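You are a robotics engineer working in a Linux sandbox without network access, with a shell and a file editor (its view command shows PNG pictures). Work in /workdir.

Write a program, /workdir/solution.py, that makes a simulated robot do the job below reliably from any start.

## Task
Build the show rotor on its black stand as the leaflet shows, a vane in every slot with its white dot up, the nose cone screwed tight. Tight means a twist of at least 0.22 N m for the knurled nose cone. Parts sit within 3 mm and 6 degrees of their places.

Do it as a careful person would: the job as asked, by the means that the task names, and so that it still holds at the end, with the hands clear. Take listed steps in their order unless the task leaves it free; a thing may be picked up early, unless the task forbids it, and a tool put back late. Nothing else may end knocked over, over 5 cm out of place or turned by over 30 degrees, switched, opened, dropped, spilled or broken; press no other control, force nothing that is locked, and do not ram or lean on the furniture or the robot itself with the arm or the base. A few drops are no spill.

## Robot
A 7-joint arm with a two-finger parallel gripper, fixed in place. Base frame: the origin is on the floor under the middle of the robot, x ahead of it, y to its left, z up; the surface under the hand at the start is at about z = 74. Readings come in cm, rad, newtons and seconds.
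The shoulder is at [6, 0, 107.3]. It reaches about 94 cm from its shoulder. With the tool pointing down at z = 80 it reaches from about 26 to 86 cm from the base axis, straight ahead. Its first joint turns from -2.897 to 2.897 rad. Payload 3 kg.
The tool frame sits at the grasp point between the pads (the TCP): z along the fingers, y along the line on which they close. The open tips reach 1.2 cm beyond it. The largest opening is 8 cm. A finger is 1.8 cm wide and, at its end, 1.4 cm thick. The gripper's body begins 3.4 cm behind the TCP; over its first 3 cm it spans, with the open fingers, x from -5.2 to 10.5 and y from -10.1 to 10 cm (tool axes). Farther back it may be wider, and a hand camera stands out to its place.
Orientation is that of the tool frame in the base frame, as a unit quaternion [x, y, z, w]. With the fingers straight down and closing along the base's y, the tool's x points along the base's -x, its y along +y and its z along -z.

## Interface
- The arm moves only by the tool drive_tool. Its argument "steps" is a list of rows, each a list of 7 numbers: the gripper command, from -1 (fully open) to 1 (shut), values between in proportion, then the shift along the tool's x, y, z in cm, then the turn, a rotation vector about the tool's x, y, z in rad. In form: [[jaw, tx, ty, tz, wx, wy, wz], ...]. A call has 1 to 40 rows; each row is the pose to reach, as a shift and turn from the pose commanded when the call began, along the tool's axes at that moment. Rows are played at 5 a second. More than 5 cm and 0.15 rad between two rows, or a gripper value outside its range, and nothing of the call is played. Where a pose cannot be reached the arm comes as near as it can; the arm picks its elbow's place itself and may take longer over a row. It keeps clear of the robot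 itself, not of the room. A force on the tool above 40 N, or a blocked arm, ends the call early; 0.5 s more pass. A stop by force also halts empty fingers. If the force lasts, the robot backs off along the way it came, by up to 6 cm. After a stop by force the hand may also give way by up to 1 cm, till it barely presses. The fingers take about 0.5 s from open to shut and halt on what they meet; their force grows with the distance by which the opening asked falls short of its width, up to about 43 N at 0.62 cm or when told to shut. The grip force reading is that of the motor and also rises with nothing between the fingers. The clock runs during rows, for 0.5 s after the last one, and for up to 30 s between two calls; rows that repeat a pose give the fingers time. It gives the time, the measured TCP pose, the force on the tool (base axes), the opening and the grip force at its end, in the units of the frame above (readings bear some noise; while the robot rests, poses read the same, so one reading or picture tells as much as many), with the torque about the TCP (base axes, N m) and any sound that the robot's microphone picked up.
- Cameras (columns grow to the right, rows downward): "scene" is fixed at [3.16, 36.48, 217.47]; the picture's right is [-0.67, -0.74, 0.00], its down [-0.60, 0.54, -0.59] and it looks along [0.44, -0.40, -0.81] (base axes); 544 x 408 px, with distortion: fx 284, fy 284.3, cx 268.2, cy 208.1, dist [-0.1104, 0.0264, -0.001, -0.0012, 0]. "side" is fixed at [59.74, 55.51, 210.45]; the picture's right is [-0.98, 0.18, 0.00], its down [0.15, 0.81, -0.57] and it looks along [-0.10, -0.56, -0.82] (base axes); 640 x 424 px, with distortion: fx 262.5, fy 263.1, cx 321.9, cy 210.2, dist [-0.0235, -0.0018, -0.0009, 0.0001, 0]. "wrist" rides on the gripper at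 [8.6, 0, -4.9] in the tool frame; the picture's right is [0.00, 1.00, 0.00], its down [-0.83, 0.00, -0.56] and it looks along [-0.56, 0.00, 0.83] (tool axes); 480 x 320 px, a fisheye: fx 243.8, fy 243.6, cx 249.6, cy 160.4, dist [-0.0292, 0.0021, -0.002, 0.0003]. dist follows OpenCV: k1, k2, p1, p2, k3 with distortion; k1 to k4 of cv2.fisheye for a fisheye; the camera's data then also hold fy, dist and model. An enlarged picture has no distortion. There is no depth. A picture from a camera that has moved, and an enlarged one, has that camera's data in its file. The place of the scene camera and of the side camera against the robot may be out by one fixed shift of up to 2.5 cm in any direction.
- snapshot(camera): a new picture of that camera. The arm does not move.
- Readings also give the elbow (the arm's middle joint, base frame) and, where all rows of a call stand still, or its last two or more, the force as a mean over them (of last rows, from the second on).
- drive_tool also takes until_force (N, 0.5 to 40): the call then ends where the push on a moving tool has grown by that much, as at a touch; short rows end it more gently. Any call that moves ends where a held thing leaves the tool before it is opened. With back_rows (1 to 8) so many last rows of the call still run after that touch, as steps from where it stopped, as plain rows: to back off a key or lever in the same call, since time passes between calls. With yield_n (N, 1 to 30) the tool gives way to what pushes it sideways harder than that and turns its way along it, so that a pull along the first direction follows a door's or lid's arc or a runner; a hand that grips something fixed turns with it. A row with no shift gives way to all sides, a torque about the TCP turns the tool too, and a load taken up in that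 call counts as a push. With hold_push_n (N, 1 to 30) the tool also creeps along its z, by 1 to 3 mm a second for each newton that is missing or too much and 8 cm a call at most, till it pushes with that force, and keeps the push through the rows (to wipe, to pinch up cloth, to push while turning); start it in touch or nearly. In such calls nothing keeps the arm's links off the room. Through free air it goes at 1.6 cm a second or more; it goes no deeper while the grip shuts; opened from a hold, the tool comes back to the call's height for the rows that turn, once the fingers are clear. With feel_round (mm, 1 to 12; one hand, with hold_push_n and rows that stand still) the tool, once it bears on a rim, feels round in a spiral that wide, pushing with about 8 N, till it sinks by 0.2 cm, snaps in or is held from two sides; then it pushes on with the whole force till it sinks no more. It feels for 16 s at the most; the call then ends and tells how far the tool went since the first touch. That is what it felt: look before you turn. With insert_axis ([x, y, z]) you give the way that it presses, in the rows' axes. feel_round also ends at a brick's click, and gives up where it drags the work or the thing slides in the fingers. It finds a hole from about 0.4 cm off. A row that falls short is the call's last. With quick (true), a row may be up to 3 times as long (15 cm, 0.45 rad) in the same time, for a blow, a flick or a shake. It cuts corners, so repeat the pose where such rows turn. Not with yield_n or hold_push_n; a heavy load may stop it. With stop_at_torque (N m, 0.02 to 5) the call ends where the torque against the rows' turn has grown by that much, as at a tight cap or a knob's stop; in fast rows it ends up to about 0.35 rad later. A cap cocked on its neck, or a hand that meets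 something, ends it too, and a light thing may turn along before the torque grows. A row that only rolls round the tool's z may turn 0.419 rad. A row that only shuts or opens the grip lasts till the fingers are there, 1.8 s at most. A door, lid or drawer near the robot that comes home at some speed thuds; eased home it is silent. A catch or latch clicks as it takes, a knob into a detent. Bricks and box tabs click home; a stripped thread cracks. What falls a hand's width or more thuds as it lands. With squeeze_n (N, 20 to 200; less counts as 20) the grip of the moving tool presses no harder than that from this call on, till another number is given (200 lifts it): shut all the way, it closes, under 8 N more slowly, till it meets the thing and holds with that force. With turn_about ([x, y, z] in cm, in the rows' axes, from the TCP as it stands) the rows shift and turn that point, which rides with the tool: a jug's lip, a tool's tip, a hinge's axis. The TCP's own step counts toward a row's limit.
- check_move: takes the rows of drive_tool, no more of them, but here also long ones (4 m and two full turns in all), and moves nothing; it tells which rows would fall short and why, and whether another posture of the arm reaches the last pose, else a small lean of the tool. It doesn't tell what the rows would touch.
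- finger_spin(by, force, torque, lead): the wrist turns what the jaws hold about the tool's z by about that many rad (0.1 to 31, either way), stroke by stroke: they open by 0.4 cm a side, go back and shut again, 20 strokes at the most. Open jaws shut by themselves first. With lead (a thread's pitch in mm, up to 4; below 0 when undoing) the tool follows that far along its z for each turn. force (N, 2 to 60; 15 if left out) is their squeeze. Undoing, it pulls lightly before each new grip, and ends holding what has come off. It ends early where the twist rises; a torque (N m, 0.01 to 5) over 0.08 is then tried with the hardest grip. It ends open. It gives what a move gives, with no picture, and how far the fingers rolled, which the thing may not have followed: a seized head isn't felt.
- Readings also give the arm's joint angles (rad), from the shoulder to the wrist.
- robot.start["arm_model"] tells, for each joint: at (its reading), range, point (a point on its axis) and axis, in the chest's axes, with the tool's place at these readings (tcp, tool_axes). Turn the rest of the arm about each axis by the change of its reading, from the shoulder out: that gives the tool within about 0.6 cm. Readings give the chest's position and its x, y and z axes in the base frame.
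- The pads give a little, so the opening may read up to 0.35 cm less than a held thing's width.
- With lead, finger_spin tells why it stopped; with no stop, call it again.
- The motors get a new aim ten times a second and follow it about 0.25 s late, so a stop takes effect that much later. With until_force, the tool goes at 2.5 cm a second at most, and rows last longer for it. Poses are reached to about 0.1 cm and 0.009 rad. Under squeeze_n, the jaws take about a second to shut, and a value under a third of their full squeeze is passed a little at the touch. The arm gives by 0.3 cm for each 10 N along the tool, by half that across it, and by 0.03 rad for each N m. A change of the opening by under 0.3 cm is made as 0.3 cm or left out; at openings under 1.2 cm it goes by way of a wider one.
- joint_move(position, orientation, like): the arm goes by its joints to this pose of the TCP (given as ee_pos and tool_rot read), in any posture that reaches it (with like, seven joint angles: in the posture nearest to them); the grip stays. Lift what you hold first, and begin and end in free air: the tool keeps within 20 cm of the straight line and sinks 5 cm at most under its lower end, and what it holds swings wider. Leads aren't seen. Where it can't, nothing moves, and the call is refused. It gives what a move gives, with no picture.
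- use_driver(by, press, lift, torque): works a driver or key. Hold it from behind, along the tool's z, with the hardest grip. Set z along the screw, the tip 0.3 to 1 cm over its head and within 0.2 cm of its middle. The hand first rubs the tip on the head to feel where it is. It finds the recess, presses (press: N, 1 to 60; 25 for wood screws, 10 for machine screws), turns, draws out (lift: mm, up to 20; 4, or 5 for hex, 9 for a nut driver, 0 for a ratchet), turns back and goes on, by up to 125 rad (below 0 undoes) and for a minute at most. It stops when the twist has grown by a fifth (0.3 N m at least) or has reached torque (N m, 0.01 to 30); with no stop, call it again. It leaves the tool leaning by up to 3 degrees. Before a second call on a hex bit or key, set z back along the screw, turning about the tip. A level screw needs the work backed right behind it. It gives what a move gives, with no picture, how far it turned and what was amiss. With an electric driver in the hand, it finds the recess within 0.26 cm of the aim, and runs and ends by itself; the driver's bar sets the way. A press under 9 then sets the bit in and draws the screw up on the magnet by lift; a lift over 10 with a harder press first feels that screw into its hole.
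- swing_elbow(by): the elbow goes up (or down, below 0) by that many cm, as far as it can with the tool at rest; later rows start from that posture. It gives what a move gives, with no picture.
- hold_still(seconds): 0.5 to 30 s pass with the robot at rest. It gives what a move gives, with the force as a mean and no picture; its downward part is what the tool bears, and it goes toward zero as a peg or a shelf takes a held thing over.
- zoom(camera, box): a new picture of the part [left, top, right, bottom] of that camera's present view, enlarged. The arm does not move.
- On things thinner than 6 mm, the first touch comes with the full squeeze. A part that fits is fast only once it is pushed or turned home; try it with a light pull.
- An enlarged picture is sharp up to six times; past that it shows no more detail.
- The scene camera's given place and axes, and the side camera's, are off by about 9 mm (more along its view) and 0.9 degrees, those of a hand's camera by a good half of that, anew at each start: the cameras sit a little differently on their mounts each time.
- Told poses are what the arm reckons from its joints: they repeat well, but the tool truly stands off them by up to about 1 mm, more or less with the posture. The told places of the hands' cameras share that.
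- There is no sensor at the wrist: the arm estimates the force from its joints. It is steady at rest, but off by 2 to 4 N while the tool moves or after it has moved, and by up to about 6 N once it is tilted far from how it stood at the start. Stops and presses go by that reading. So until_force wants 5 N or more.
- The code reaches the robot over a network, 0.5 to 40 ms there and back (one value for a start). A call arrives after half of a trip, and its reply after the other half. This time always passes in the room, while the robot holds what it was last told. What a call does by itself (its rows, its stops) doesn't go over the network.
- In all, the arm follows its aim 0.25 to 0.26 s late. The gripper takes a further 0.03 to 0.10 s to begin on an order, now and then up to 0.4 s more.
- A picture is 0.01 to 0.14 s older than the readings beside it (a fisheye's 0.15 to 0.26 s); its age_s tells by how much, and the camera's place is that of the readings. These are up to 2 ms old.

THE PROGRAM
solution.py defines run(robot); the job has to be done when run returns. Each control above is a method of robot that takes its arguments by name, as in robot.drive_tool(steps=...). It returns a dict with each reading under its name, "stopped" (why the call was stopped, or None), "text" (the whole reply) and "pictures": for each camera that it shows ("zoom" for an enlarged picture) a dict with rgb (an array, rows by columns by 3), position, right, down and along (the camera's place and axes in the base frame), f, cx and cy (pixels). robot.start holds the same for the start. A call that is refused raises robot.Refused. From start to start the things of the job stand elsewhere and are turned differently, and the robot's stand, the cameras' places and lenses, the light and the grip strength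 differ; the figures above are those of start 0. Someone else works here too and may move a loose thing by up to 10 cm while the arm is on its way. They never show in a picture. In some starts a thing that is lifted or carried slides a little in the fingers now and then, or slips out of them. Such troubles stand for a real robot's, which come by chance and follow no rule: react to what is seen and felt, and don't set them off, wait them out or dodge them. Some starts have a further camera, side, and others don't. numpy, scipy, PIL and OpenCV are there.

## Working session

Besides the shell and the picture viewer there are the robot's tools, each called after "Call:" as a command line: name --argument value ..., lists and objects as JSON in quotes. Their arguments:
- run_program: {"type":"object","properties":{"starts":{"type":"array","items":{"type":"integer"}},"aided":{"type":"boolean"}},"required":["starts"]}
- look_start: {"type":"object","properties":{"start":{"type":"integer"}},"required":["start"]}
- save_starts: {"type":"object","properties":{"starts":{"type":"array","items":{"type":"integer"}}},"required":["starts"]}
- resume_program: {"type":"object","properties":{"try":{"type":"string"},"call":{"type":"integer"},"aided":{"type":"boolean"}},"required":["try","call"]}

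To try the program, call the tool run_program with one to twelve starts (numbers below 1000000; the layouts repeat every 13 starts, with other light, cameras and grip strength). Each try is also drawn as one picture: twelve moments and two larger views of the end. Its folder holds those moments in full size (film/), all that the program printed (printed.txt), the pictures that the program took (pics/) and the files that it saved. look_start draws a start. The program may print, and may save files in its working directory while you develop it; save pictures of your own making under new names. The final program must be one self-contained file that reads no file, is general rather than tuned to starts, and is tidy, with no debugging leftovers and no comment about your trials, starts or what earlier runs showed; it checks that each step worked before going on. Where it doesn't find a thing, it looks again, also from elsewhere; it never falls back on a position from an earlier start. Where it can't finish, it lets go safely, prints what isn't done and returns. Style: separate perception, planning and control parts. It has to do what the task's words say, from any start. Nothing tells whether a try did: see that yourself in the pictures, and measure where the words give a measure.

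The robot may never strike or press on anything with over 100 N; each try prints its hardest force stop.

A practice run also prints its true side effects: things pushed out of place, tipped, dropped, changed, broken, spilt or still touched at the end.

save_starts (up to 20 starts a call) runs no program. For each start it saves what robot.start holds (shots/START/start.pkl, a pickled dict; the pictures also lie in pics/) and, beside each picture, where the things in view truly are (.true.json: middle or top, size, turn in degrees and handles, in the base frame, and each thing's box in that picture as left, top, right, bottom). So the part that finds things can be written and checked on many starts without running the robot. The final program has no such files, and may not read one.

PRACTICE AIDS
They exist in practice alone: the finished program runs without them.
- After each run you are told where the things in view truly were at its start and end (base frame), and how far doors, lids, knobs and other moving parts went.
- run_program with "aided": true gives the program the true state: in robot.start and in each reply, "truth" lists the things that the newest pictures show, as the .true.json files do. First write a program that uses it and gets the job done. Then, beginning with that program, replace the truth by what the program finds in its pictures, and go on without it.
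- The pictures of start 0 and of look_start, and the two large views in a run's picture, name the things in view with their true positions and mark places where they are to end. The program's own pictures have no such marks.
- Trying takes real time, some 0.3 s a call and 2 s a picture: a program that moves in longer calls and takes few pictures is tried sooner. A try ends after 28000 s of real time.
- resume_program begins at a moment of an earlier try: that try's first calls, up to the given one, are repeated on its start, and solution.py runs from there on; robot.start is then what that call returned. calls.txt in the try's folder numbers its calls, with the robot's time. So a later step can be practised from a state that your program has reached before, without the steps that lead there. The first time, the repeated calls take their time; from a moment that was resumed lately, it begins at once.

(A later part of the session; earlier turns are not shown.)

```bash
cd /workdir && cat src/p1_geometry.py src/p2_shapes.py
```

```text
"""Builds the show rotor: disc onto the stand, ten vanes into the disc, locking plate, nose cone.

Lengths are in cm, angles in rad, poses are 4 x 4 matrices in the base frame. The parts of this file:
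geometry, part models, perception (hand camera only), planning, control, and the job itself.
"""
from contextlib import suppress
from dataclasses import dataclass
from functools import cache, cached_property, partial

import cv2
import numpy as np
from scipy import fft, ndimage
from scipy.optimize import least_squares
from scipy.spatial import cKDTree
from scipy.spatial.transform import Rotation

# ======================================================================================================
# Geometry
# ======================================================================================================

X, Y, Z = np.eye(3)


def unit(v):
    v = np.asarray(v, float)
    return v / np.maximum(np.linalg.norm(v, axis=-1, keepdims=True), 1e-12)


def rotation(vector):
    return Rotation.from_rotvec(vector).as_matrix()


def pose(turn=np.eye(3), place=(0, 0, 0)):
    turn, place = np.asarray(turn, float), np.asarray(place, float)
    result = np.zeros(np.broadcast_shapes(turn.shape[:-2], place.shape[:-1]) + (4, 4))
    result[..., :3, :3], result[..., :3, 3], result[..., 3, 3] = turn, place, 1
    return result


def shift(vector):
    return pose(place=vector)


def spin(axis, angle):
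    return pose(rotation(np.multiply.outer(angle, axis)))


def inverse(transform):
    return np.linalg.inv(transform)


def moved(transform, points):
    """Points (n, 3) under one transform, or under each of a batch."""
    return np.asarray(points, float) @ np.swapaxes(transform[..., :3, :3], -1, -2).copy() + transform[..., None, :3, 3]


def point_of(transform, point):
    return moved(transform, [point])[..., 0, :]


def from_twist(twist):
    return pose(rotation(twist[3:]), twist[:3])


def difference(goal, now):
    """Shift and rotation vector, along the base axes, that take one pose to another."""
    turn = Rotation.from_matrix(goal[..., :3, :3] @ np.swapaxes(now[..., :3, :3], -1, -2)).as_rotvec()
    return np.concatenate([goal[..., :3, 3] - now[..., :3, 3], turn], axis=-1)


def nudged(transform, twist):
    """The pose shifted, and turned about its own origin, along the base axes."""
    return pose(rotation(twist[..., 3:]) @ transform[:3, :3], transform[:3, 3] + twist[..., :3])


def apart(a, b):
    """Distance and angle between two poses."""
    gap = difference(a, b)
    return np.linalg.norm(gap[..., :3], axis=-1), np.linalg.norm(gap[..., 3:], axis=-1)


def between(a, b, fractions):
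    return nudged(a, np.outer(fractions, difference(b, a)))


def heading(vector):
    return np.arctan2(vector[..., 1], vector[..., 0])


def level(angle):
    """The horizontal unit vector at this heading."""
    return np.stack([np.cos(angle), np.sin(angle), np.zeros_like(angle)], axis=-1)


def upright(place, yaw=0.0):
    return shift(place) @ spin(Z, yaw)


def lean_of(transform):
    """Angle between a pose's z axis and the vertical."""
    return np.arccos(np.clip(transform[..., 2, 2], -1, 1))


def fingers_down(yaw, pitch=0.0):
    """Tool pose at the origin with the hand camera on the side `yaw`; a positive pitch raises the camera."""
    return spin(Z, yaw) @ spin(X, np.pi) @ spin(Y, pitch)


def spread(*axes):
    """All combinations of the given values, one flat array for each."""
    return [a.ravel() for a in np.meshgrid(*axes, indexing="ij")]


# ======================================================================================================
# Shapes of the parts and of the hand
# ======================================================================================================


def ring(outline, z):
    return np.column_stack([outline, np.full(len(outline), z)])


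def arc(radius, start, end, count):
    return radius * level(np.linspace(start, end, count))[:, :2]


def circle(radius, count=48):
    return arc(radius, 0, 2 * np.pi, count + 1)[:-1]


def mirrored(half):
    """A counter-clockwise outline from its half at positive y, given in the order of x."""
    half = np.array(half, float)
    return np.vstack([half * [1, -1], half[::-1]])


def inset(outline, distance):
    inward = unit(np.roll(outline, -1, 0) - outline)[:, ::-1] * [-1, 1]
    before = np.roll(inward, 1, 0)
    return outline + distance * (inward + before) / (1 + np.sum(inward * before, axis=1, keepdims=True))


def double_d(radius, flat):
    """A circle with two flats along x."""
    end = arc(radius, -np.arcsin(flat / radius), np.arcsin(flat / radius), 16)
    return np.vstack([end, -end])


def lathe(profile, count=48, centre=(0, 0)):
    return [ring(circle(radius, count) + centre, z) for radius, z in profile]


def prism(outline, bottom, top):
    return [ring(outline, bottom), ring(outline, top)]


def block(low, high):
    corners = [(low[0], low[1]), (high[0], low[1]), (high[0], high[1]), (low[0], high[1])]
    return prism(corners, low[2], high[2])


class Shape:
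    """A solid made of lofts. A loft is a stack of counter-clockwise rings with equally many corners."""

    def __init__(self, *lofts, grain=0.25):
        pieces = zip(*(self._mesh(np.array(loft)) for loft in lofts))
        self.edges, self.sides, self.triangles, self.normals, self.signs = map(np.concatenate, pieces)
        corners = self.edges[:, 0]
        self.middle = (corners.min(axis=0) + corners.max(axis=0)) / 2
        self.radius = np.linalg.norm(corners - self.middle, axis=1).max()
        self.cloud = self.surface(grain)

    @staticmethod
    def _mesh(rings):
        """Edges with the normals of their two sides; triangles with normal and sign (-1 cuts a cap out)."""
        ahead = np.roll(rings, -1, axis=1)
        a, b, c, d = rings[:-1], ahead[:-1], ahead[1:], rings[1:]
        walls = unit(np.cross(c - a, d - b))
        centres = np.broadcast_to(rings[[0, -1]].mean(axis=1, keepdims=True), (2, *rings.shape[1:]))
        fans = np.cross(rings[[0, -1]] - centres, ahead[[0, -1]] - centres)
        facing = np.broadcast_to(unit(fans.sum(axis=1, keepdims=True)), fans.shape)
        caps = facing * np.array([-1, 1])[:, None, None]
        layers = np.concatenate([caps[:1], walls, caps[1:]])

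        def rows(*groups):
            return np.concatenate([np.stack(group, axis=2).reshape(-1, len(group), 3) for group in groups])

        return (rows((a, d), (rings, ahead)), rows((walls, np.roll(walls, 1, axis=1)), (layers[:-1], layers[1:])),
                rows((a, b, c), (a, c, d), (centres, rings[[0, -1]], ahead[[0, -1]])),
                np.concatenate([walls, walls, caps]).reshape(-1, 3),
                np.r_[np.ones(2 * walls[..., 0].size), np.sign(np.sum(fans * facing, axis=2)).ravel()])

    @cache
    def surface(self, grain):
        """Points all over the surface, about `grain` apart."""
        a, b, c = self.triangles.transpose(1, 0, 2)
        counts = (np.linalg.norm(np.cross(b - a, c - a), axis=1) * 2 / grain ** 2).astype(int) + 1
        mix = np.random.default_rng(0).dirichlet([0.7] * 3, counts.sum())
        points = np.vstack([self.edges[:, 0], np.einsum("nk,nkj->nj", mix, np.repeat(self.triangles, counts, 0))])
        return points[np.unique(np.round(points / grain), axis=0, return_index=True)[1]]

    def hides(self, points, eye):
        """Which of the points lie behind this solid; points and eye are in its own frame."""
        rays, axis = unit(points - eye), self.middle - eye
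        near = np.linalg.norm(np.cross(rays, axis), axis=1) < self.radius
        front = np.sum((eye - self.triangles[:, 0]) * self.normals, axis=1) > 0
        corners = self.triangles[front] - eye
        planes = np.cross(np.roll(corners, 1, axis=1), np.roll(corners, 2, axis=1))
        volume = np.sum(corners[:, 0] * planes[:, 0], axis=1)
        planes = (planes * np.sign(volume)[:, None, None]).astype(np.float32)
        u, v, w = rays[near].astype(np.float32) @ planes.transpose(1, 2, 0)
        ray, triangle = np.nonzero((u > 0) & (v > 0) & (w > 0))
        depth = np.abs(volume[triangle]) / (u[ray, triangle] + v[ray, triangle] + w[ray, triangle])
        before = depth < np.linalg.norm(points[near] - eye, axis=1)[ray] - 0.03
        hidden = np.zeros(len(points), bool)
        hidden[near] = np.bincount(ray, self.signs[front][triangle] * before, near.sum()) > 0.5
        return hidden

    def outline(self, eye, gap):
        """Points, `gap` apart, on the contours and creases that the eye sees, and the edges' directions."""
        seen = np.sum((eye - self.edges.mean(axis=1))[:, None] * self.sides, axis=2) > 0
        crease = np.sum(self.sides[:, 0] * self.sides[:, 1], axis=1) < 0.8
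        edges = self.edges[(seen[:, 0] != seen[:, 1]) | (seen.any(axis=1) & crease)]
        spans = edges[:, 1] - edges[:, 0]
        lengths = np.linalg.norm(spans, axis=1)
        ends = np.cumsum(lengths)
        marks = np.arange(gap / 2, ends[-1], gap)
        index = np.searchsorted(ends, marks)
        directions = spans[index] / lengths[index, None]
        points = edges[index, 1] - directions * (ends[index] - marks)[:, None]
        visible = ~self.hides(points, eye)
        return points[visible], directions[visible]


SLOTS = 10
FLANGE_TOP, SHAFT_TOP, STUD_TOP = 5.0, 9.13, 10.53
SLOT_RADIUS, SLOT_FLOOR, DISC_TOP, HUB_TOP = 3.293, 0.3, 2.1, 4.3
PLATFORM_END, VANE_LENGTH, VANE_HEIGHT, DOT = 1.605, 6.41, 2.4, np.array([0.405, 0, 2.4])
PLATE_TOP = 2.05


def stand_shapes():
    """The stand, and those parts of it that show its turn. Origin on the table; the shaft's flats run along x."""
    body = lathe([(6.2, 0), (6.2, 0.85), (6.05, 1), (2, 1), (2, 4.45), (3, 4.45), (3, 4.93), (2.93, FLANGE_TOP)], 64)
    shaft = prism(double_d(0.8, 0.65), FLANGE_TOP, SHAFT_TOP - 0.13) + [ring(double_d(0.67, 0.52), SHAFT_TOP)]
    stud = lathe([(0.398, SHAFT_TOP), (0.398, STUD_TOP - 0.1), (0.3, STUD_TOP)], 20)
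    screws = [lathe([(0.475, 1), (0.32, 1.2), (0.18, 1.2)], 16, at) for at in arc(5.04, np.pi / 4, 7 * np.pi / 4, 4)]
    return Shape(body, shaft, stud, *screws), Shape(shaft, *screws)


def disc_shape():
    """Origin at the bottom; the bore's flats run along x, where a slot is too."""
    pitch, neck = 2 * np.pi / SLOTS, np.arcsin(0.372 / 4.5)
    tooth = np.vstack([[(4.086, -0.372), (SLOT_RADIUS, -0.588), (SLOT_RADIUS, 0.588), (4.086, 0.372)],
                       arc(4.5, neck, pitch - neck, 5)])
    rim = moved(spin(Z, pitch * np.arange(SLOTS)), ring(tooth, 0)).reshape(-1, 3)[:, :2]
    body = prism(rim, SLOT_FLOOR, DISC_TOP - 0.08) + [ring(inset(rim, 0.08), DISC_TOP)]
    hub = moved(spin(Z, -np.pi * 15 / 32), np.vstack(lathe([(1.9, DISC_TOP), (1.9, 4.2), (1.8, HUB_TOP)], 32)))
    bore = [ring(double_d(0.923, 0.777), HUB_TOP)] + prism(double_d(0.823, 0.677), HUB_TOP - 0.1, DISC_TOP + 0.01)
    return Shape(lathe([(4.5, 0), (4.5, SLOT_FLOOR)], 60), body, [*hub.reshape(3, 32, 3), *bore])


def blade_twist(x):
    share = np.clip((x - PLATFORM_END) / (VANE_LENGTH - PLATFORM_END), 0, 1)
    return -0.014 + 0.119 * share + 0.552 * share ** 2


def vane_shape():
    """Origin at the bottom of the root's inner face; x runs along the blade and the dot is on top."""
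    root = prism(mirrored([(0, 0.552), (0.718, 0.322), (1.239, 0.322)]), 0, VANE_HEIGHT)
    platform = block((1.239, -0.983, 0), (PLATFORM_END, 0.983, VANE_HEIGHT))
    chord = np.array([0.003, 0.03, 0.09, 0.18, 0.3, 0.45, 0.6, 0.75, 0.9, 1])[::-1]
    profile = 1.4845 * np.sqrt(chord) + np.polyval([-0.5075, 1.4215, -1.758, -0.63, 0], chord)
    blade = []
    for s in np.linspace(0, 1, 9):
        half, camber = (0.397 - 0.127 * s) * profile + 0.005, 0.62 * chord * (1 - chord) - 0.099
        section = np.column_stack([np.zeros(20), np.r_[camber + half, (camber - half)[::-1]],
                                   2.29 * (0.5 - np.r_[chord, chord[::-1]])])
        x = PLATFORM_END + (VANE_LENGTH - PLATFORM_END) * s
        blade.append(moved(shift((x, 0, 1.19)) @ spin(X, blade_twist(x)), section))
    dot = lathe([(0.281, VANE_HEIGHT), (0.281, VANE_HEIGHT + 0.005)], 16, DOT[:2])
    return Shape(root, platform, blade, dot, grain=0.15)


(STAND, STAND_MARKS), DISC, VANE = stand_shapes(), disc_shape(), vane_shape()
PLATE = Shape(lathe([(4.4, 0), (4.4, 0.34), (4.37, 0.37), (2.4, 0.37), (2.4, 2.01), (2.36, PLATE_TOP),
                     (0.5, PLATE_TOP), (0.465, 2.02), (0.465, 1.63)], 64))
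CONE_BODY = lathe([(0.44, 0.6), (0.44, 0), (2.04, 0), (2.04, 1.2)]
                  + [(2 * (1 - s ** 2.17) ** 0.475, 1.24 + 2.96 * s) for s in np.sin(np.linspace(0, 1.48, 12))], 40)
CONE = Shape(CONE_BODY)
KNURLED_CONE = Shape(CONE_BODY, *(lathe([(0.02, 0.15), (0.02, 1.1)], 3, at) for at in circle(2.07, 16)))
HOLDER = Shape(block((-3.87, -9.2, 0), (3.87, 9.2, 0.38)), block((1.7, -9, 0.38), (3.8, 9, 1.36)), grain=0.35)
LEAFLET = Shape([block((0, -21, 0), (19.4, 21, 0))[0], block((13.1, -21, 26.6), (13.3, 21, 0))[0]], grain=0.8)

# The hand as boxes (low corner, high corner) in the tool frame. The finger is the one at positive y,
# measured from its pad; the gripper's body, a box beside it, camera, bracket and wrist follow.
FINGER_BOXES = np.array([[(-0.9, 0, -0.7), (0.9, 1.45, 1.2)],
                         [(-1.0, 0, -1.6), (1.0, 2.0, -0.7)],
                         [(-1.1, 0, -3.5), (1.1, 2.7, -1.6)]])
BODY_BOXES = np.array([[(-2.1, -10.1, -11), (2.1, 10.1, -3.4)],
                       [(-5.2, -1.6, -9), (-2, 1.6, -4.4)],
                       [(7.7, -1.4, -9), (11.3, 1.4, -4.8)],
                       [(2, -1.4, -11), (8.5, 1.4, -6.8)],
                       [(-4.6, -9.2, -16), (4.6, 4.6, -11)],
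                       [(-6, -6, -30), (6, 6, -16)]])


def hand_boxes(width):
    finger = FINGER_BOXES + Y * width / 2
    return np.concatenate([finger, -finger[:, ::-1] * [1, 1, 0] + finger * Z, BODY_BOXES])
```

```bash
cd /workdir && cat src/p3_vision.py
```

```text
# ======================================================================================================
# Perception: pictures of the hand camera, and fitting shapes to them
# ======================================================================================================

LENS_AXES = np.array([(0, 1, 0), (-0.8267, 0, -0.5627), (-0.5627, 0, 0.8267)]).T


class Lens:
    """The hand camera: its fisheye, and its pose on the tool, which the calibration corrects."""

    def __init__(self, picture):
        self.mount = pose(LENS_AXES, (8.6, 0, -4.87))
        self.focal, self.bend = picture["f"], picture["dist"][0]
        self.centre = np.array([picture["cx"], picture["cy"]])
        self.size = np.array(picture["rgb"].shape[1::-1])
        self.cast = np.ones(3, np.float32)

    def balance(self, views):
        """Takes the colour cast from pictures that mostly show the grey table."""
        grey = np.median(np.concatenate([view.rgb[::4, ::4] for view in views]), axis=(0, 1))
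        self.cast = (grey / grey.mean()).astype(np.float32)

    def pixel(self, tool, target):
        x, y, z = point_of(inverse(tool @ self.mount), target)
        angle = np.arctan2(np.hypot(x, y), z)
        return self.centre + self.focal * angle * (1 + self.bend * angle ** 2) * unit((x, y))

    def covers(self, tool, target):
        """Whether a point is well inside the fisheye picture, and not down where the hand fills it."""
        return np.all(np.abs(self.pixel(tool, target) / self.size - (0.5, 0.4)) < (0.42, 0.32))

    def box(self, tool, target, radius):
        """The part of the fisheye picture that shows a ball in the room."""
        distance = np.linalg.norm(target - point_of(tool, self.mount[:3, 3]))
        half = np.clip(self.focal * np.arctan(radius / distance), 34, 125)
        middle = np.clip(self.pixel(tool, target), half, self.size - half)
        return np.r_[middle - half, middle + half].astype(int).tolist()


class View:
    """An enlarged picture, with the hand as it stood."""

    def __init__(self, picture, lens, place, width):
        axes = Rotation.from_matrix(np.column_stack([picture[k] for k in ("right", "down", "along")]) @ LENS_AXES.T)
        self.tool, self.lens, self.width = pose(axes.as_matrix(), place), lens, width
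        self.rgb, self.focal = picture["rgb"], picture["f"]
        self.centre = np.array([picture["cx"], picture["cy"]])
        self.size = np.array(self.rgb.shape[1::-1])
        self._blurred, self._trends = {}, {}
        grain = np.median(np.linalg.norm(np.diff(self.blurred(1), axis=1), axis=2))
        self.faint = max(2.0, 2.5 * grain)

    @property
    def camera(self):
        return self.tool @ self.lens.mount

    @property
    def eye(self):
        return self.camera[:3, 3]

    def blurred(self, steps):
        if steps not in self._blurred:
            self._blurred[steps] = cv2.GaussianBlur(self.rgb.astype(np.float32), (0, 0), 0.7 * steps)
        return self._blurred[steps]

    def trend(self, blur):
        """The doubled normals of the picture's edges, smeared over `blur` pixels."""
        blur = int(np.clip(blur, 1, 20))
        if blur not in self._trends:
            dy, dx = np.gradient(self.blurred(1 + blur // 4), axis=(0, 1))
            self._trends[blur] = cv2.GaussianBlur(doubled_normals(dx, dy, 2 * self.faint), (0, 0), blur)
        return self._trends[blur]

    def project(self, points):
        camera = self.camera
        seen = (points - camera[:3, 3]) @ camera[:3, :3]
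        return self.centre + self.focal * seen[..., :2] / np.maximum(seen[..., 2:], 0.1)

    def project_many(self, poses, points):
        """The pixels of a shape's points at each of many poses, and their depths."""
        rows = (inverse(self.camera) @ poses)[:, :3].transpose(1, 0, 2).reshape(-1, 4).astype(np.float32)
        x, y, z = (rows @ np.vstack([points.T, np.ones(len(points))]).astype(np.float32)).reshape(3, len(poses), -1)
        scale = self.focal / np.maximum(z, 0.1)
        return np.stack([x * scale + float(self.centre[0]), y * scale + float(self.centre[1])], axis=2), z

    def pixel_size(self, point):
        return max((point - self.eye) @ self.camera[:3, 2], 1.0) / self.focal

    @cached_property
    def hand_depth(self):
        """For every fourth pixel, how far ahead of the camera the fingers or the gripper's body are."""
        pixels = np.stack(np.meshgrid(*(np.arange(2, size, 4) for size in self.size)), axis=2)
        rays = np.dstack([(pixels - self.centre) / self.focal, np.ones(pixels.shape[:2])]) @ self.lens.mount[:3, :3].T
        depth = np.full(pixels.shape[:2], np.inf)
        for box in hand_boxes(self.width)[:2 * len(FINGER_BOXES) + 1]:
            steps = (box - self.lens.mount[:3, 3])[:, None, None] / (rays + 1e-9)
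            enter, leave = steps.min(axis=0).max(axis=2), steps.max(axis=0).min(axis=2)
            depth = np.where((0 < enter) & (enter < leave), np.minimum(depth, enter), depth)
        return ndimage.minimum_filter(depth, 3)

    def shows(self, points):
        """Which points are in the picture and not behind the hand."""
        pixels, depth = self.project(points), (points - self.eye) @ self.camera[:3, 2]
        cells = (np.clip(pixels, 0, self.size - 4) / 4).astype(int)
        inside = np.all((pixels > 3) & (pixels < self.size - 4), axis=-1)
        return inside & (depth > 0.5) & (depth < self.hand_depth[cells[..., 1], cells[..., 0]])

    def nearest_edges(self, pixels, normals, spread_px):
        """How far along each normal the most likely edge lies, and how much it counts (0 to 1)."""
        stride = max(1, int(spread_px / 3))
        reach = int(2.5 * spread_px / stride) + 3
        offsets = np.arange(-reach, reach + 1.0) * stride
        lines = pixels[:, None] + offsets[:, None] * normals[:, None]
        beside = normals[:, None, ::-1] * [1.5 * stride, -1.5 * stride]
        profile = sum(sample(self.blurred(stride), lines + k * beside) for k in (-1, 0, 1)) / 3
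        slope = np.linalg.norm(profile[:, 2:] - profile[:, :-2], axis=2) / 2
        left, peak, right, offsets = slope[:, :-2], slope[:, 1:-1], slope[:, 2:], offsets[2:-2]
        between_pixels = 0.5 * stride * (left - right) / np.minimum(left - 2 * peak + right, -1e-6)
        offsets = offsets + np.clip(between_pixels, -stride, stride)
        weight = ((peak >= left) & (peak > right)) * peak ** 2 / (peak ** 2 + self.faint ** 2)
        weight = weight * np.exp(-0.5 * (offsets / spread_px) ** 2)
        best = np.arange(len(pixels)), weight.argmax(axis=1)
        return offsets[best], weight[best]


def sample(image, pixels):
    pixels = pixels.astype(np.float32)
    return cv2.remap(image, pixels[..., 0], pixels[..., 1], cv2.INTER_LINEAR, borderMode=cv2.BORDER_REPLICATE)


def doubled_normals(dx, dy, faint):
    """Colour gradients as vectors of twice their angle, 1 long at edges much stronger than `faint`."""
    doubled = np.stack([np.sum(dx * dx - dy * dy, axis=2), np.sum(2 * dx * dy, axis=2)], axis=2)
    return doubled / (np.sum(dx * dx + dy * dy, axis=2, keepdims=True) + faint ** 2)


def unscreened(view, points, others):
    """Which points the view shows, with neither the hand nor one of the other things before them."""
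    shown = view.shows(points)
    for other in others:
        back = inverse(other.pose)
        shown[shown] = ~other.shape.hides(moved(back, points[shown]), point_of(back, view.eye))
    return shown


def seen_edges(shape, supposed, view, gap, others):
    """Points (in the shape's frame) on the edges that the view shows, and their normals in the picture."""
    points, directions = shape.outline(point_of(inverse(supposed), view.eye), gap)
    shown = unscreened(view, moved(supposed, points), others)
    points, ahead = points[shown], (points + 0.01 * directions)[shown]
    along = view.project(moved(supposed, ahead)) - view.project(moved(supposed, points))
    return points, unit(along)[:, ::-1] * [1, -1]


class Sighting:
    """The edges of a shape at a supposed pose, paired with the edges of one picture."""

    def __init__(self, shape, supposed, view, slack, others):
        pixel = view.pixel_size(point_of(supposed, shape.middle))
        spread_px = float(np.clip(slack / pixel, 1.2, 30))
        self.view = view
        self.points, self.normals = seen_edges(shape, supposed, view, pixel * max(4, spread_px), others)
        self.pixels = view.project(moved(supposed, self.points))
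        self.offsets = self.weights = np.zeros(0)
        if len(self.points):
            self.offsets, self.weights = view.nearest_edges(self.pixels, self.normals, spread_px)
        self.scale = np.sqrt(self.weights) / (2 * spread_px)

    def misses(self, supposed):
        moves = self.view.project(moved(supposed, self.points)) - self.pixels
        return self.scale * (np.sum(moves * self.normals, axis=1) - self.offsets)


WELL_SUPPORTED = 0.68
COARSE, FINE = (0.25, 0.2, 0.15, 0.12), (0.1, 0.07, 0.05, 0.035, 0.025, 0.015, 0.015)


def adjust(shape, views, place, freedom, slacks, others=()):
    """Finds the parameters x, about `freedom` large, for which the poses `place(x)`, one a view, suit the
    pictures best. Also tells the support: the share of the shape's edges that the pictures bear out."""
    freedom = np.asarray(freedom, float)
    x = np.zeros(len(freedom))
    for slack in slacks:
        sightings = [Sighting(shape, at, view, slack, others) for at, view in zip(place(x * freedom), views)]

        def misses(y):
            return np.concatenate([y] + [s.misses(at) for s, at in zip(sightings, place(y * freedom))])

        now = misses(x)
        jacobian = np.column_stack([misses(x + 1e-3 * e) - now for e in np.eye(len(x))]) / 1e-3
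        x = x - np.linalg.solve(jacobian.T @ jacobian, jacobian.T @ now)
    weights = np.concatenate([s.weights for s in sightings])
    return x * freedom, weights.sum() / (len(weights) + 10)


def fit(shape, views, guess, freedom, slacks, others=()):
    """The pose near `guess` that suits the pictures, and its support. `freedom` is how far it may shift and
    turn, about its middle, along the base axes."""
    centred, back = guess @ shift(shape.middle), shift(-shape.middle)
    x, support = adjust(shape, views, lambda x: [nudged(centred, x) @ back] * len(views), freedom, slacks, others)
    return nudged(centred, x) @ back, support


def refit(shape, views, found, support, freedom, others=()):
    """Shakes a poorly supported fit out of a local best."""
    shakes = np.random.default_rng(0).normal(size=(12, 6)) * np.minimum(freedom, [0.25] * 3 + [0.1] * 3)
    for shake in shakes:
        if support > WELL_SUPPORTED:
            break
        guess = nudged(found @ shift(shape.middle), shake) @ shift(-shape.middle)
        found, support = best_of([(found, support), fit(shape, views, guess, freedom, COARSE[2:] + FINE, others)])
    return found, support


def best_of(results):
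    """The best supported of some (thing, support) pairs."""
    return max(results, key=lambda result: result[1])


def scan(shape, views, guess, reach, turn=0.0, others=(), axes=np.eye(3), count=1):
    """The best few poses within `reach` along the first two axes, and `turn` about the third, from the guess."""
    step = reach / 6
    along, turns = np.linspace(-reach, reach, 13), int(turn * shape.radius / step / 1.5)
    x, y, yaw = spread(along, along, np.arange(-turns, turns + 1) * turn / max(turns, 1))
    twists = np.hstack([np.column_stack([x, y]) @ axes[:2], np.outer(yaw, axes[2])])
    poses = nudged(guess @ shift(shape.middle), twists) @ shift(-shape.middle)
    score = -1e-3 * np.sum(twists ** 2, axis=1)
    for view in views:
        points, normals = seen_edges(shape, guess, view, shape.radius / 9, others)
        if len(points):
            trend = view.trend(0.6 * step / view.pixel_size(point_of(guess, shape.middle)))
            doubled = level(2 * heading(normals))[:, :2].astype(np.float32).ravel()
            score += sample(trend, view.project_many(poses, points)[0]).reshape(len(poses), -1) @ doubled
    peaks = np.flatnonzero(score == ndimage.maximum_filter(score.reshape(13, 13, -1), 3).ravel())
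    return poses[peaks[np.argsort(-score[peaks])[:count]]]


def calibrate(lens, views, stand):
    """Corrects the camera's pose on the tool from views of the stand; gives the stand's pose and support."""
    freedom = np.array([0.5] * 3 + [0.02] * 3 + [1, 1, 0.3, 0.003, 0.003, 0.1])

    def apparent(x):
        return cameras @ inverse(cameras @ from_twist(x[:6])) @ nudged(stand, x[6:])

    def misses(x):
        gaps = difference(apparent(x) @ shift(3 * Z), singly @ shift(3 * Z))
        return np.r_[x / freedom, (gaps / [0.05, 0.05, 0.05, 0.005, 0.005, 1]).ravel()]

    cameras = np.array([view.camera for view in views])
    singly = np.array([fit(STAND, [view], *scan(STAND, [view], stand, 2), [1, 1, 1, 0.03, 0.03, 1e-3], COARSE + FINE)[0]
                       for view in views])
    x = least_squares(misses, np.zeros(12), loss="soft_l1").x
    for slacks in (FINE, FINE[2:], None):
        lens.mount, stand = lens.mount @ from_twist(x[:6]), nudged(stand, x[6:])
        cameras = np.array([view.camera for view in views])
        if slacks:
            stand = turned_right(stand, views) if slacks is FINE else stand
            x, support = adjust(STAND, views, apparent, freedom, slacks)
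    return stand, support


def turned_right(stand, views):
    """The stand's pose, turned about its axis to where the flats and the screws are seen."""
    def support(turned):
        return sum(Sighting(STAND_MARKS, turned, view, 0.06, [Thing(STAND, turned)]).weights.mean() for view in views)

    for turns in (np.arange(0, 180, 3.0), np.arange(-2, 3.0)):
        stand = max(stand @ spin(Z, np.radians(turns)), key=support)
    return stand
```

```bash
cd /workdir && sed -n 1,290p src/p4_finding.py
```

```text
# ======================================================================================================
# Perception: finding the things on the table
# ======================================================================================================


@dataclass(eq=False)
class Thing:
    shape: Shape
    pose: np.ndarray
    measured: bool = False
    set_aside: bool = False

    @property
    def middle(self):
        return point_of(self.pose, self.shape.middle)

    @property
    def cloud(self):
        return moved(self.pose, self.shape.cloud)


def resting(shape, poses, height):
    """The poses raised or lowered until the shape's lowest point is at this height."""
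    lowest = moved(poses, shape.edges[:, 0])[..., 2].min(axis=-1)
    return shift(np.multiply.outer(height - lowest, Z)) @ poses


def blueness(view):
    """+1 where the picture has a vane's blue, -1 where it clearly has not."""
    red, _, blue = np.moveaxis(view.blurred(1) / view.lens.cast, 2, 0)
    return np.clip(((blue - red) / (blue + red + 12) - 0.17) / 0.08, -1, 1)


def paleness(view):
    """+1 where the picture is much lighter than the table, -1 where it is not."""
    light = view.blurred(1).max(axis=2)
    return np.clip((light / np.percentile(light, 40) - 1.4) / 0.2, -1, 1)


def glint(view):
    """How much brighter than their surroundings and than the table small spots are, like the cone's highlight."""
    light, cm = np.log(view.blurred(1).mean(axis=2) + 10), view.focal / 50
    around = cv2.morphologyEx(light, cv2.MORPH_OPEN, cv2.getStructuringElement(cv2.MORPH_ELLIPSE, [int(4.5 * cm) | 1] * 2))
    return np.clip(cv2.GaussianBlur(light - np.maximum(around, np.median(light)), (0, 0), 0.6 * cm), 1e-3, 0.7)


def dot_evidence(view, vane, others=()):
    """+1 if the view shows the white dot where a vane at this pose has it, -1 if it shows none there, else 0."""
    spots = moved(vane, DOT + ring(np.vstack([circle(0.12, 4), [(0.45, 0), (0.6, 0), (-0.33, 0.3), (-0.33, -0.3)]]), 0))
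    if unit(view.eye - spots[0]) @ vane[:3, 2] < 0.25 or not unscreened(view, spots, others).all():
        return 0
    dot, around = np.median(sample(view.blurred(1), view.project(spots)[None])[0, :, 0].reshape(2, 4), axis=1)
    return 1 if dot > 1.1 * around + 12 else -int(around < 200)


class Ground:
    """A level square of cells round a point, onto which pictures are laid."""

    def __init__(self, centre, reach, cell):
        self.centre, self.cell, self.half = np.asarray(centre, float), cell, int(reach / cell)
        steps = np.arange(-self.half, self.half + 1) * cell
        self.points = self.centre + np.stack(np.meshgrid(steps, steps, [0], indexing="ij"), axis=-1)[:, :, 0]

    def shadows(self, clouds, eye):
        """For each cloud, the cells in front of which the eye sees it."""
        x, y, z = np.moveaxis(clouds - eye.astype(np.float32), 2, 0)
        start = ((eye - self.centre) / self.cell).tolist()
        stretch = -start[2] / np.minimum(z, -0.1)
        i, j = (np.clip(ray * stretch + (begin + self.half + 1.5), 0, 2 * self.half + 2).astype(int)
                for ray, begin in zip((x, y), start))
        masks = np.zeros((len(clouds), 2 * self.half + 3, 2 * self.half + 3), np.uint8)
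        masks[np.arange(len(clouds))[:, None], i, j] = 1
        return masks[:, 1:-1, 1:-1]

    def outline_of(self, thing, eye):
        """The cells that a thing covers, with a little to spare."""
        mask = self.shadows(thing.cloud[None], eye)[0]
        size = int((2.5 if thing.shape is LEAFLET else 0.5) / self.cell) | 1
        mask = cv2.morphologyEx(mask, cv2.MORPH_CLOSE, np.ones((size + 2, size + 2)))
        return cv2.dilate(mask, np.ones((3, 3))) > 0

    def lay(self, view, image):
        """The picture's values at the cells, and which cells it shows."""
        return sample(image, view.project(self.points)), view.shows(self.points)

    def evidence(self, views, colour, others):
        """One map of a colour for each view; 0 where the view shows nothing, or one of the other things."""
        maps = []
        for view in views:
            values, shown = self.lay(view, colour(view))
            for other in others:
                shown &= ~self.outline_of(other, view.eye)
            maps.append((values * shown).astype(np.float32))
        return np.array(maps)

    def peaks(self, values, apart_by, count):
        """The places of the highest values, and those values."""
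        tops = np.argwhere((values == ndimage.maximum_filter(values, int(2 * apart_by / self.cell) + 1)) & (values > 0))
        tops = tops[np.argsort(-values[tuple(tops.T)])[:count]]
        return self.points[tuple(tops.T)], values[tuple(tops.T)]


def slide(shape, poses, views, colour, others, centre, reach, cell):
    """Slides each pose, which stands at the centre, to where its silhouette covers most of a colour and
    leaves least round it. Gives the poses, best first, and the best one's balance (1 if it is all that colour)."""
    stencil = Ground(centre, 1.5 * shape.radius, cell)
    ground = Ground(centre, 1.5 * shape.radius + reach, cell)
    views = [view for view in views if view.shows(ground.points[::4, ::4]).any()]
    if not views:
        return poses, 0.0
    clouds, maps = moved(poses, shape.surface(0.7 * cell)).astype(np.float32), ground.evidence(views, colour, others)
    spectrum, masks, padded = 0, [], [fft.next_fast_len(len(maps[0]), True)] * 2
    for view, evidence in zip(views, maps):
        masks.append(np.array([cv2.morphologyEx(mask, cv2.MORPH_CLOSE, np.ones((3, 3)))
                               for mask in stencil.shadows(clouds, view.eye)], np.float32))
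        stencils = 1.5 * masks[-1] - 0.5 * np.array([cv2.dilate(mask, np.ones((5, 5))) for mask in masks[-1]])
        spectrum += fft.rfft2(evidence, padded) * fft.rfft2(stencils, padded).conj()
    steps = 2 * (ground.half - stencil.half) + 1
    scores = fft.irfft2(spectrum, padded)[:, :steps, :steps]
    flat = scores.reshape(len(poses), -1)
    corners = np.column_stack(np.unravel_index(flat.argmax(axis=1), scores.shape[1:]))
    order = np.argsort(-flat.max(axis=1))
    (i, j), size = corners[order[0]], 2 * stencil.half + 1
    covered = maps[:, i:i + size, j:j + size] * np.array([mask[order[0]] for mask in masks])
    slid = shift(ring((corners - ground.half + stencil.half) * cell, 0)) @ poses
    return slid[order], covered.sum() / (np.abs(covered).sum() + 2 / cell ** 2)


class Stain:
    """A vane's colour round a place in one picture, on a coarse grid, with the depth of what may hide it."""
    CELL = 0.22

    def __init__(self, view, place, reach, others):
        self.view, self.size, self.step = view, int(2 * reach / self.CELL), self.CELL / view.pixel_size(place)
        self.corner = (view.project(place) - self.step * self.size / 2).astype(np.float32)
        pixels = self.corner + self.step * (0.5 + np.stack(np.indices([self.size] * 2), axis=2))
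        self.depth = sample(np.minimum(view.hand_depth, 999).astype(np.float32), pixels / 4 - 0.5).ravel()
        colour = sample(cv2.GaussianBlur(blueness(view), (0, 0), 0.3 * self.step), pixels)
        colour[np.any((pixels < 0) | (pixels > view.size), axis=2)] = 0
        for other in others:
            cells, depths = self.cells(other.pose[None], other.shape.surface(0.15))
            np.minimum.at(self.depth, cells, depths + 0.3)
            if other.shape is VANE:
                covered = np.bincount(cells.ravel(), minlength=colour.size).reshape(colour.shape) > 0
                colour[ndimage.binary_dilation(covered) & (colour > 0)] = 0
        self.colour = np.pad(colour[1:-1, 1:-1], 1).ravel()

    def cells(self, poses, points):
        """For each pose, the cells that its points fall in, and their depths."""
        pixels, depths = self.view.project_many(poses, points)
        i, j = np.clip((pixels - self.corner) / self.step, 0, self.size - 1).astype(int).transpose(2, 0, 1)
        return i * self.size + j, depths

    def shown(self, poses, points):
        """The cells of the points, and an empty one for those that are hidden."""
        cells, depths = self.cells(poses, points)
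        return cells * (depths < self.depth[cells])

    def cover(self, poses):
        """How much of the colour a vane covers at each pose, less what it covers of other colours."""
        masks = np.zeros((len(poses), self.colour.size), np.float32)
        masks[np.arange(len(poses))[:, None], self.shown(poses, VANE.surface(0.25))] = 1
        return masks @ self.colour


def stray_vane(views, centre, others):
    """The pose of a vane on the rotor or under it: where the views agree on a blue that the other things do not
    explain. None if there is no such place."""
    def votes(points):
        return sum(stain.colour[stain.shown(np.eye(4)[None], points)[0]] for stain in stains)

    stains, steps = [Stain(view, centre + 5 * Z, 17, others) for view in views], np.arange(-13, 13.1, 0.4)
    offsets = np.column_stack(spread(steps, steps, np.arange(0.4, 11, 0.4)))
    agreed = np.clip(votes(centre + offsets) - 1, 0, 1) * (np.linalg.norm(offsets * (1, 1, 0.7), axis=1) < 13)
    density = ndimage.gaussian_filter(agreed.reshape(len(steps), len(steps), -1), 2.5, mode="constant")
    if density.max() < 0.03:
        return None
    guesses = tumble(views, centre + offsets[density.argmax()], others)
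    found, _ = identify(VANE, views, guesses, ANYHOW, others, floor=centre[2])
    return found if votes(moved(found, VANE.cloud)).mean() > 1 else None


def tumble(views, place, others):
    """Poses, turned in any way, in which a vane near the place best explains the blue in the views."""
    stains, random = [Stain(view, place, 6.2, others) for view in views], np.random.default_rng(0)

    def best_first(poses):
        return poses[np.argsort(-sum(stain.cover(poses @ shift(-VANE.middle)) for stain in stains))]

    poses = pose(Rotation.random(4000, random).as_matrix(), place + random.normal(size=(4000, 3)) * 0.8)
    for size, count in zip(np.geomspace(0.6, 0.08, 14), np.geomspace(150, 24, 14).astype(int)):
        poses = np.repeat(distinct(best_first(poses), count, max(size, 0.25)), 1200 // count, axis=0)
        shakes = random.normal(size=(len(poses), 6)) * size * [1, 1, 1, 0.35, 0.35, 0.35]
        shakes[::1200 // count] = 0
        poses = pose(rotation(shakes[:, 3:]) @ poses[:, :3, :3], poses[:, :3, 3] + shakes[:, :3])
    for found in distinct(best_first(poses), 6):
        yield from found @ shift(-VANE.middle) @ np.array([np.eye(4), TURNED_OVER])


def topple(shape, views, middle, others):
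    """The pose and support of a round part that may lean or lie near a point."""
    looks, tilt, count = (KNURLED_CONE, 1.73, 24) if shape is CONE else (shape, 0.33, 6)
    tilts = np.vstack([np.zeros(3), tilt * ring(circle(1, count), 0)])
    poses = pose(rotation(tilts), middle) @ shift(-shape.middle)

    def from_view(view):
        guesses = (scan(looks, [view], at, 1.5, np.pi / SLOTS * (shape is DISC), others)[0] for at in poses)
        found, _ = best_of(fit(shape, [view], guess, ANYHOW, COARSE, others) for guess in guesses)
        return fit(shape, views, found, ANYHOW, (0.4,) + COARSE, others)

    return best_of(map(from_view, views))


def glints(views, centre, reach, others):
    """Likely places of the cone, on the centre's level, and how bright its highlight is at each."""
    ground = Ground(centre + 3.2 * Z, reach, 0.3)
    maps = ground.evidence(views, glint, others)
    places, brightness = ground.peaks(ndimage.gaussian_filter(mean_seen(maps), 2), 3, 5)
    return places - 3.2 * Z, brightness


def mean_seen(maps):
    """The mean of some maps of evidence over those that show each cell."""
    return np.maximum(maps, 0).sum(axis=0) / np.maximum(np.sum(maps != 0, axis=0), 2)


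def ring_votes(rings, views, centre, reach, others):
    """Likely places, on the centre's level, of a thing with these level rings (radius, height)."""
    votes = 0
    for radius, height in rings:
        ground = Ground(centre + height * Z, reach, 0.3)
        offsets = Ground(np.zeros(3), radius + 1, 0.3).points
        band = np.exp(-0.5 * ((np.linalg.norm(offsets, axis=2) - radius) / 0.25) ** 2)
        kernels = level(2 * heading(offsets)) * (band / band.sum())[..., None]
        trend = 0
        for view in views:
            colours, shown = ground.lay(view, view.blurred(1))
            for other in others:
                shown &= ~ground.outline_of(other, view.eye)
            trend += doubled_normals(*np.gradient(colours, axis=(0, 1)), 8) * shown[..., None]
        votes += sum(cv2.filter2D(trend[..., k], -1, kernels[..., k]) for k in (0, 1))
    return ground.peaks(votes, 2, 5)[0] - height * Z


RINGS = {STAND: [(6.15, 0.9), (3, FLANGE_TOP)], DISC: [(4.5, DISC_TOP), (1.85, HUB_TOP)],
         PLATE: [(4.3, 0.2), (2.37, PLATE_TOP)], CONE: [(2.1, 1.8)]}

# How far a fit may shift and turn a thing along the base axes.
ON_TABLE = (0.5, 0.5, 0.05, 0.003, 0.003, 0.2)
NEARLY_LEVEL = (0.5, 0.5, 0.1, 0.01, 0.01, 0.2)
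ON_STAND = (0.15, 0.15, 0.05, 0.002, 0.002, 0.04)
IN_HAND = (0.2, 0.2, 0.2, 0.05, 0.05, 0.05)
ANYHOW = (0.5, 0.5, 0.5, 0.2, 0.2, 0.2)

# The support that settles where a part is, in wide and in close pictures, and the handicap of an odd pose.
SURE_FROM_AFAR = {DISC: 0.62, PLATE: 0.65, CONE: 0.85}
SURE = {DISC: 0.5, VANE: 0.5, PLATE: 0.45, CONE: 0.4}
ODD = 0.08

TURNED_OVER = shift(VANE_HEIGHT * Z) @ spin(X, np.pi)
HANGING = shift(1.7 * X) @ spin(Y, 0.1) @ shift(-1.7 * X)


class Scene:
    """What is known to be on the table. `rotor` holds the stand and the parts that are mounted on it; `doubts`
    holds the places where a close look did not show what was expected."""

    def __init__(self):
        self.table = 74.0
        self.rotor, self.loose, self.furniture, self.doubts = [], [], [], []

    @property
    def stand(self):
        return self.rotor[0]

    @property
    def things(self):
        return self.rotor + self.loose + self.furniture

    def besides(self, thing):
        return [other for other in self.things if other is not thing]

    def on_table(self, point):
        return np.array([point[0], point[1], self.table])

    def from_stand(self, thing):
        return np.linalg.norm((thing.middle - self.stand.middle)[:2])

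    def at_rotor(self, thing):
        return self.from_stand(thing) < 11
```

```bash
cd /workdir && sed -n 290,540p src/p4_finding.py
```

```text
        return self.from_stand(thing) < 11

    def screens(self, thing=None):
        """The things whose place in a picture says nothing about a vane's colour."""
        return [other for other in self.besides(thing) if other.shape not in (HOLDER, STAND)]

    def lose(self, thing):
        """Forgets a loose thing that did not prove to be where it was seen."""
        self.doubts.append(thing.middle)
        self.loose = [other for other in self.loose if other is not thing]

    def doubt(self, thing):
        return 0.15 * sum(np.linalg.norm((place - thing.middle)[:2]) < 2.5 for place in self.doubts)

    def leads(self, shape, views, centre, reach, astray):
        """Places on the centre's level where a round thing may be, each with a merit."""
        masked = self.things if centre[2] < self.table + FLANGE_TOP else []
        leads = list(zip(*glints(views, centre, reach, masked))) if shape is CONE else []
        if shape is not CONE or astray:
            masked = [thing for thing in masked if thing.shape is not HOLDER]
            leads += [(place, 0) for place in ring_votes(RINGS[shape], views, centre, reach, masked)]
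        return leads

    def find_round(self, shape, views, centre, reach, astray=False, last_seen=()):
        """The best place for a round thing on the centre's level, and its support. One that is astray may lean
        or lie."""
        others, best = [other for other in self.things if other.shape is not HOLDER], (None, 0)
        leads = self.leads(shape, views, centre, reach, astray)
        for place in last_seen:
            leads.append((place, 0.15 + max((merit for at, merit in leads if np.linalg.norm(at - place) < 2), default=0)))
        for place, merit in leads:
            near = [view for view in views if view.shows(place[None])[0]]
            if not near:
                continue
            if astray:
                fits = [topple(shape, near, place + shape.middle, others)]
            else:
                guesses = scan(shape, near, upright(place), 1.2, np.pi / SLOTS * (shape is DISC), count=2)
                fits = [fit(shape, near, guess, ON_TABLE, COARSE, others) for guess in guesses]
            for found, support in fits:
                thing = Thing(shape, found)
                best = best_of([best, (thing, support + merit - self.doubt(thing) - ODD * astray)])
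        return best

    def find_at_rotor(self, shape, views):
        """A round part that close views show on the rotor or under it, and its support."""
        centre, best = self.on_table(self.stand.middle), (None, 0)
        others = self.near(self.stand, 20) + [self.stand]
        for place, _ in self.leads(shape, views, centre + 9 * Z, 8, True) + self.leads(shape, views, centre, 12, True):
            clear = [view for view in views if unscreened(view, moved(shift(place), shape.cloud[::20]), others).mean() > 0.6]
            if len(clear) > 1:
                found, _ = topple(shape, clear[:2], place + shape.middle, others)
                support = np.mean([fit(shape, [view], found, IN_HAND, FINE, others)[1] for view in clear])
                thing = Thing(shape, found, measured=True)
                best = best_of([best, (thing, support - self.doubt(thing))])
        return best

    def find_pale(self, shape, views, yaws, cell):
        """The best place for a holder or the leaflet in the work area, and its balance of colour."""
        found, reach = upright(self.on_table(self.stand.middle)), 42
        for turns in (yaws, np.radians(np.arange(-9, 10, 3))):
            poses, balance = slide(shape, found @ spin(Z, turns), views, paleness, self.furniture, found[:3, 3], reach, cell)
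            found, reach = poses[0], 6
        turns = [found, found @ spin(Z, np.pi)] if shape is HOLDER else [found]
        fits = [fit(shape, views, turn, ON_TABLE, (0.6, 0.4) + COARSE, self.furniture) for turn in turns]
        return Thing(shape, best_of(fits)[0]), balance

    def match_vane(self, views, place, rolls, cell, known=None):
        """Poses of a vane near the place, best first, and the balance of colour."""
        centre = self.on_table(place) + 1.1 * Z
        yaws, rolls = spread(np.radians(np.arange(0, 360, 12)), np.radians(rolls))
        poses = resting(VANE, shift(centre) @ spin(Z, yaws) @ spin(X, rolls) @ shift(-VANE.middle), self.table)
        return slide(VANE, poses, views, blueness, self.screens(known), centre, 3, cell)

    def find_vanes(self, views, close_views, count):
        """Takes the likeliest vanes as the loose things. Close views of the rotor show those that have strayed there."""
        ground, merits = Ground(self.on_table(self.stand.middle) + 1.1 * Z, 55, 0.4), {}
        maps = ground.evidence(views, blueness, self.screens())
        for _ in range(count + 4):
            places, strength = ground.peaks(ndimage.gaussian_filter(mean_seen(maps), 3), 3, 1)
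            if sum(merit > 0.3 for merit in merits.values()) >= count or not len(places) or strength[0] < 0.06:
                break
            poses, balance = self.match_vane(views, places[0], (0, 25, -25, 90, -90), 0.25)
            vane = Thing(VANE, poses[0])
            maps *= ~np.array([ground.outline_of(vane, view.eye) for view in views])
            maps *= np.linalg.norm(ground.points - places[0], axis=2) > 1
            if balance > -0.2:
                self.loose.append(vane)
                merits[vane] = min(balance, 0.25 if close_views and self.at_rotor(vane) else 1) - 2 * self.doubt(vane)
        self.loose = [vane for vane in merits if merits[vane] > 0.3]
        for stray in self.strays(close_views) if close_views and count else ():
            merits = {vane: merit for vane, merit in merits.items()
                      if merit > 0.3 or np.linalg.norm(vane.middle - stray.middle) > 4}
            merits[stray] = 0.8 - 2 * self.doubt(stray)
        self.loose = sorted(merits, key=merits.get, reverse=True)[:count]

    def strays(self, views):
        """The loose vanes that lie on the rotor or under it."""
        found = []
        while len(found) < 4:
            at = stray_vane(views, self.on_table(self.stand.middle), self.rotor + self.near(self.stand, 24, self.loose) + found)
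            if at is None:
                break
            found.append(Thing(VANE, at, measured=True))
        return found

    def find_furniture(self, views):
        self.furniture = []
        away = heading(self.stand.middle - np.mean([view.eye for view in views], axis=0))
        searches = [(LEAFLET, away + np.radians(np.arange(-100, 101, 10)), 1.0)]
        for shape, yaws, cell in searches + 2 * [(HOLDER, np.radians(np.arange(0, 180, 10)), 0.5)]:
            thing, balance = self.find_pale(shape, views, yaws, cell)
            if balance > 0.1:
                self.furniture.append(thing)

    def find_parts(self, views, wanted, close_views=(), before=()):
        """Looks afresh for the loose parts; `wanted` lists their shapes. A part that was not among the things
        known before may have fallen, which close views of the rotor help to tell."""
        self.loose, centre = [], self.on_table(self.stand.middle)
        self.find_vanes(views, close_views, wanted.count(VANE))
        for shape in (shape for shape in (PLATE, DISC, CONE) if shape in wanted):
            last_seen = [self.on_table(thing.middle) for thing in before if thing.shape is shape]
            best = self.find_round(shape, views, centre, 55, last_seen=last_seen)
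            if close_views and not last_seen and best[1] < SURE_FROM_AFAR[shape]:
                thing, support = self.find_at_rotor(shape, close_views)
                best = (thing, 1) if support > 0.55 else best_of([best, self.find_round(shape, views, centre, 55, True)])
            if best[1] > 0.3:
                self.loose.append(best[0])

    def near(self, thing, reach, among=None):
        """The other things that may stand before this one in a picture from close by."""
        return [other for other in (self.things if among is None else among)
                if other is not thing and other.shape not in (HOLDER, LEAFLET)
                and np.linalg.norm(other.middle - thing.middle) < reach + other.shape.radius]

    def measure_vane(self, vane, view, others):
        def guesses():
            yield from scan(VANE, [view], vane.pose, 1.2, 0.2, others)
            poses, balance = self.match_vane([view], vane.middle, np.arange(-75, 91, 15), 0.15, vane)
            for guess in distinct(poses, 3 * (balance > 0.3)):
                yield from (scan(VANE, [view], turned, 0.4, 0.1, others)[0] for turned in (guess, guess @ TURNED_OVER))
            yield from tumble([view], vane.middle, others)

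        return identify(VANE, [view], guesses(), ANYHOW, others, floor=self.table)

    def measure_round(self, thing, view, others):
        shape, turn = thing.shape, np.pi / SLOTS * (thing.shape is DISC)
        on_table = thing.pose[2, 3] < self.table + 0.5 and lean_of(thing.pose) < 0.05
        freedom = NEARLY_LEVEL if on_table else ANYHOW
        guesses = (guess for reach in (1.2, 0.6) for guess in scan(shape, [view], thing.pose, reach, turn, others, count=3))
        found, support = identify(shape, [view], guesses, freedom, others)
        if support < WELL_SUPPORTED:
            toppled = identify(shape, [view], topple(shape, [view], thing.middle, others)[:1], ANYHOW, others)
            if toppled[1] > support + ODD:
                (found, support), freedom = toppled, ANYHOW
        if shape is DISC:
            found, _ = best_of(fit(DISC, [view], found @ spin(Z, 2 * turn * k), freedom, FINE[-2:], others)
                               for k in range(SLOTS // 2))
        return found, support

    def inspect(self, thing, view):
        """Measures a loose thing in a close view; tells whether it is about where it was thought to be."""
        found, support = (self.measure_vane if thing.shape is VANE else self.measure_round)(thing, view, self.near(thing, 8))
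        if support > SURE[thing.shape]:
            thing.pose, thing.measured = found, True
        return support > SURE[thing.shape]


def distinct(poses, count, angle=0.4):
    """The first few poses that are turned clearly apart."""
    chosen = []
    while len(poses) and len(chosen) < count:
        chosen.append(poses[0])
        poses = poses[np.sum(poses[:, :3, :3] * poses[0, :3, :3], axis=(1, 2)) < 1 + 2 * np.cos(angle)]
    return chosen


def identify(shape, views, guesses, freedom, others, best=(None, 0), floor=-np.inf):
    """The pose that the views bear out best, found from the guesses, and its support. A fit that sinks below the
    floor counts less and is tried again higher up. A vane's dot decides which way up it is."""
    def sunk(found):
        return max(0, floor - 0.25 - moved(found, shape.cloud)[:, 2].min())

    def weighed(found, support):
        fits, ray = [(found, support)], views[0].eye - found[:3, 3]
        if 0 < sunk(found) < 1.5 and support > 0.4:
            fits.append(fit(shape, views, shift(ray / ray[2] * (sunk(found) + 0.25)) @ found, IN_HAND, COARSE + FINE, others))
        return best_of((found, support - 0.3 * sunk(found)) for found, support in fits)

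    def dots(vane):
        return sum(dot_evidence(view, vane, others) for view in views)

    for guess in guesses:
        best = best_of([weighed(*fit(shape, views, guess, freedom, COARSE + FINE, others)), best])
        if best[1] > WELL_SUPPORTED:
            break
    found, support = best_of([best, weighed(*refit(shape, views, *best, freedom, others))])
    if shape is VANE and dots(found @ TURNED_OVER) > dots(found):
        return weighed(*fit(VANE, views, found @ TURNED_OVER, IN_HAND, COARSE[2:] + FINE, others))
    return found, support


def mostly_hidden(shape, supposed, view, others):
    return len(seen_edges(shape, supposed, view, 0.2, others)[0]) < 0.35 * len(seen_edges(shape, supposed, view, 0.2, ())[0])


def measure_held(shape, view, expected, others):
    """The pose of the part in the fingers, or None if the view does not show it there. It may be at one of the
    expected poses, or have slid and turned between the pads."""
    def guesses():
        pads = view.tool[:3, [2, 0, 1]].T
        for guess in expected:
            yield from scan(shape, [view], guess, 0.8, 0.2, others, pads)
            yield from scan(shape, [view], guess, 0.6, 0.25 * (shape is not CONE), others)
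        for angle in (0, 0.35, -0.35, 0.7, -0.7, 1.1, -1.1):
            turned = view.tool @ spin(Y, angle) @ inverse(view.tool) @ expected[0]
            yield from scan(KNURLED_CONE if shape is CONE else shape, [view], shift(-0.5 * Z) @ turned, 1.5, 0.2, others, pads)
        if shape is VANE:
            yield from tumble([view], point_of(expected[0], VANE.middle), others)

    if mostly_hidden(shape, expected[0], view, others):
        return expected[0]
    found, support = fit(shape, [view], expected[0], IN_HAND, COARSE[2:] + FINE, others)
    support += 0.1 * (np.less(apart(found, expected[0]), (0.25, 0.07)).all() and support > SURE[shape])
    found, support = identify(shape, [view], guesses() if support < WELL_SUPPORTED else (), ANYHOW, others, (found, support))
    return found if support > SURE[shape] else None


def measure_mounted(shape, view, supposed, others):
    """The pose in which the view shows the stand or a part on it; it may differ a little from view to view."""
    best = fit(shape, [view], supposed, ON_STAND, COARSE[2:] + FINE, others)
    for guess in scan(shape, [view], supposed, 0.45, 0.06, others, count=3) if best[1] < 0.72 else ():
        best = best_of([best, fit(shape, [view], guess, ON_STAND, FINE, others)])
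    return best[0]


def sits_on(seat, shape, view, others):
    """The part as it sits on this seat, if the view shows it there; else None. A vane hangs a little."""
    guess = seat @ HANGING if shape is VANE else seat
    first = fit(shape, [view], guess, IN_HAND, COARSE[2:] + FINE, others)
    found, support = identify(shape, [view], (), IN_HAND, others, first)
    distance = np.linalg.norm(point_of(found, shape.middle) - point_of(guess, shape.middle))
    if support < SURE[shape] or distance > 0.4 or lean_of(found) > 0.3:
        return None
    return Thing(shape, found if shape is DISC else guess)
```

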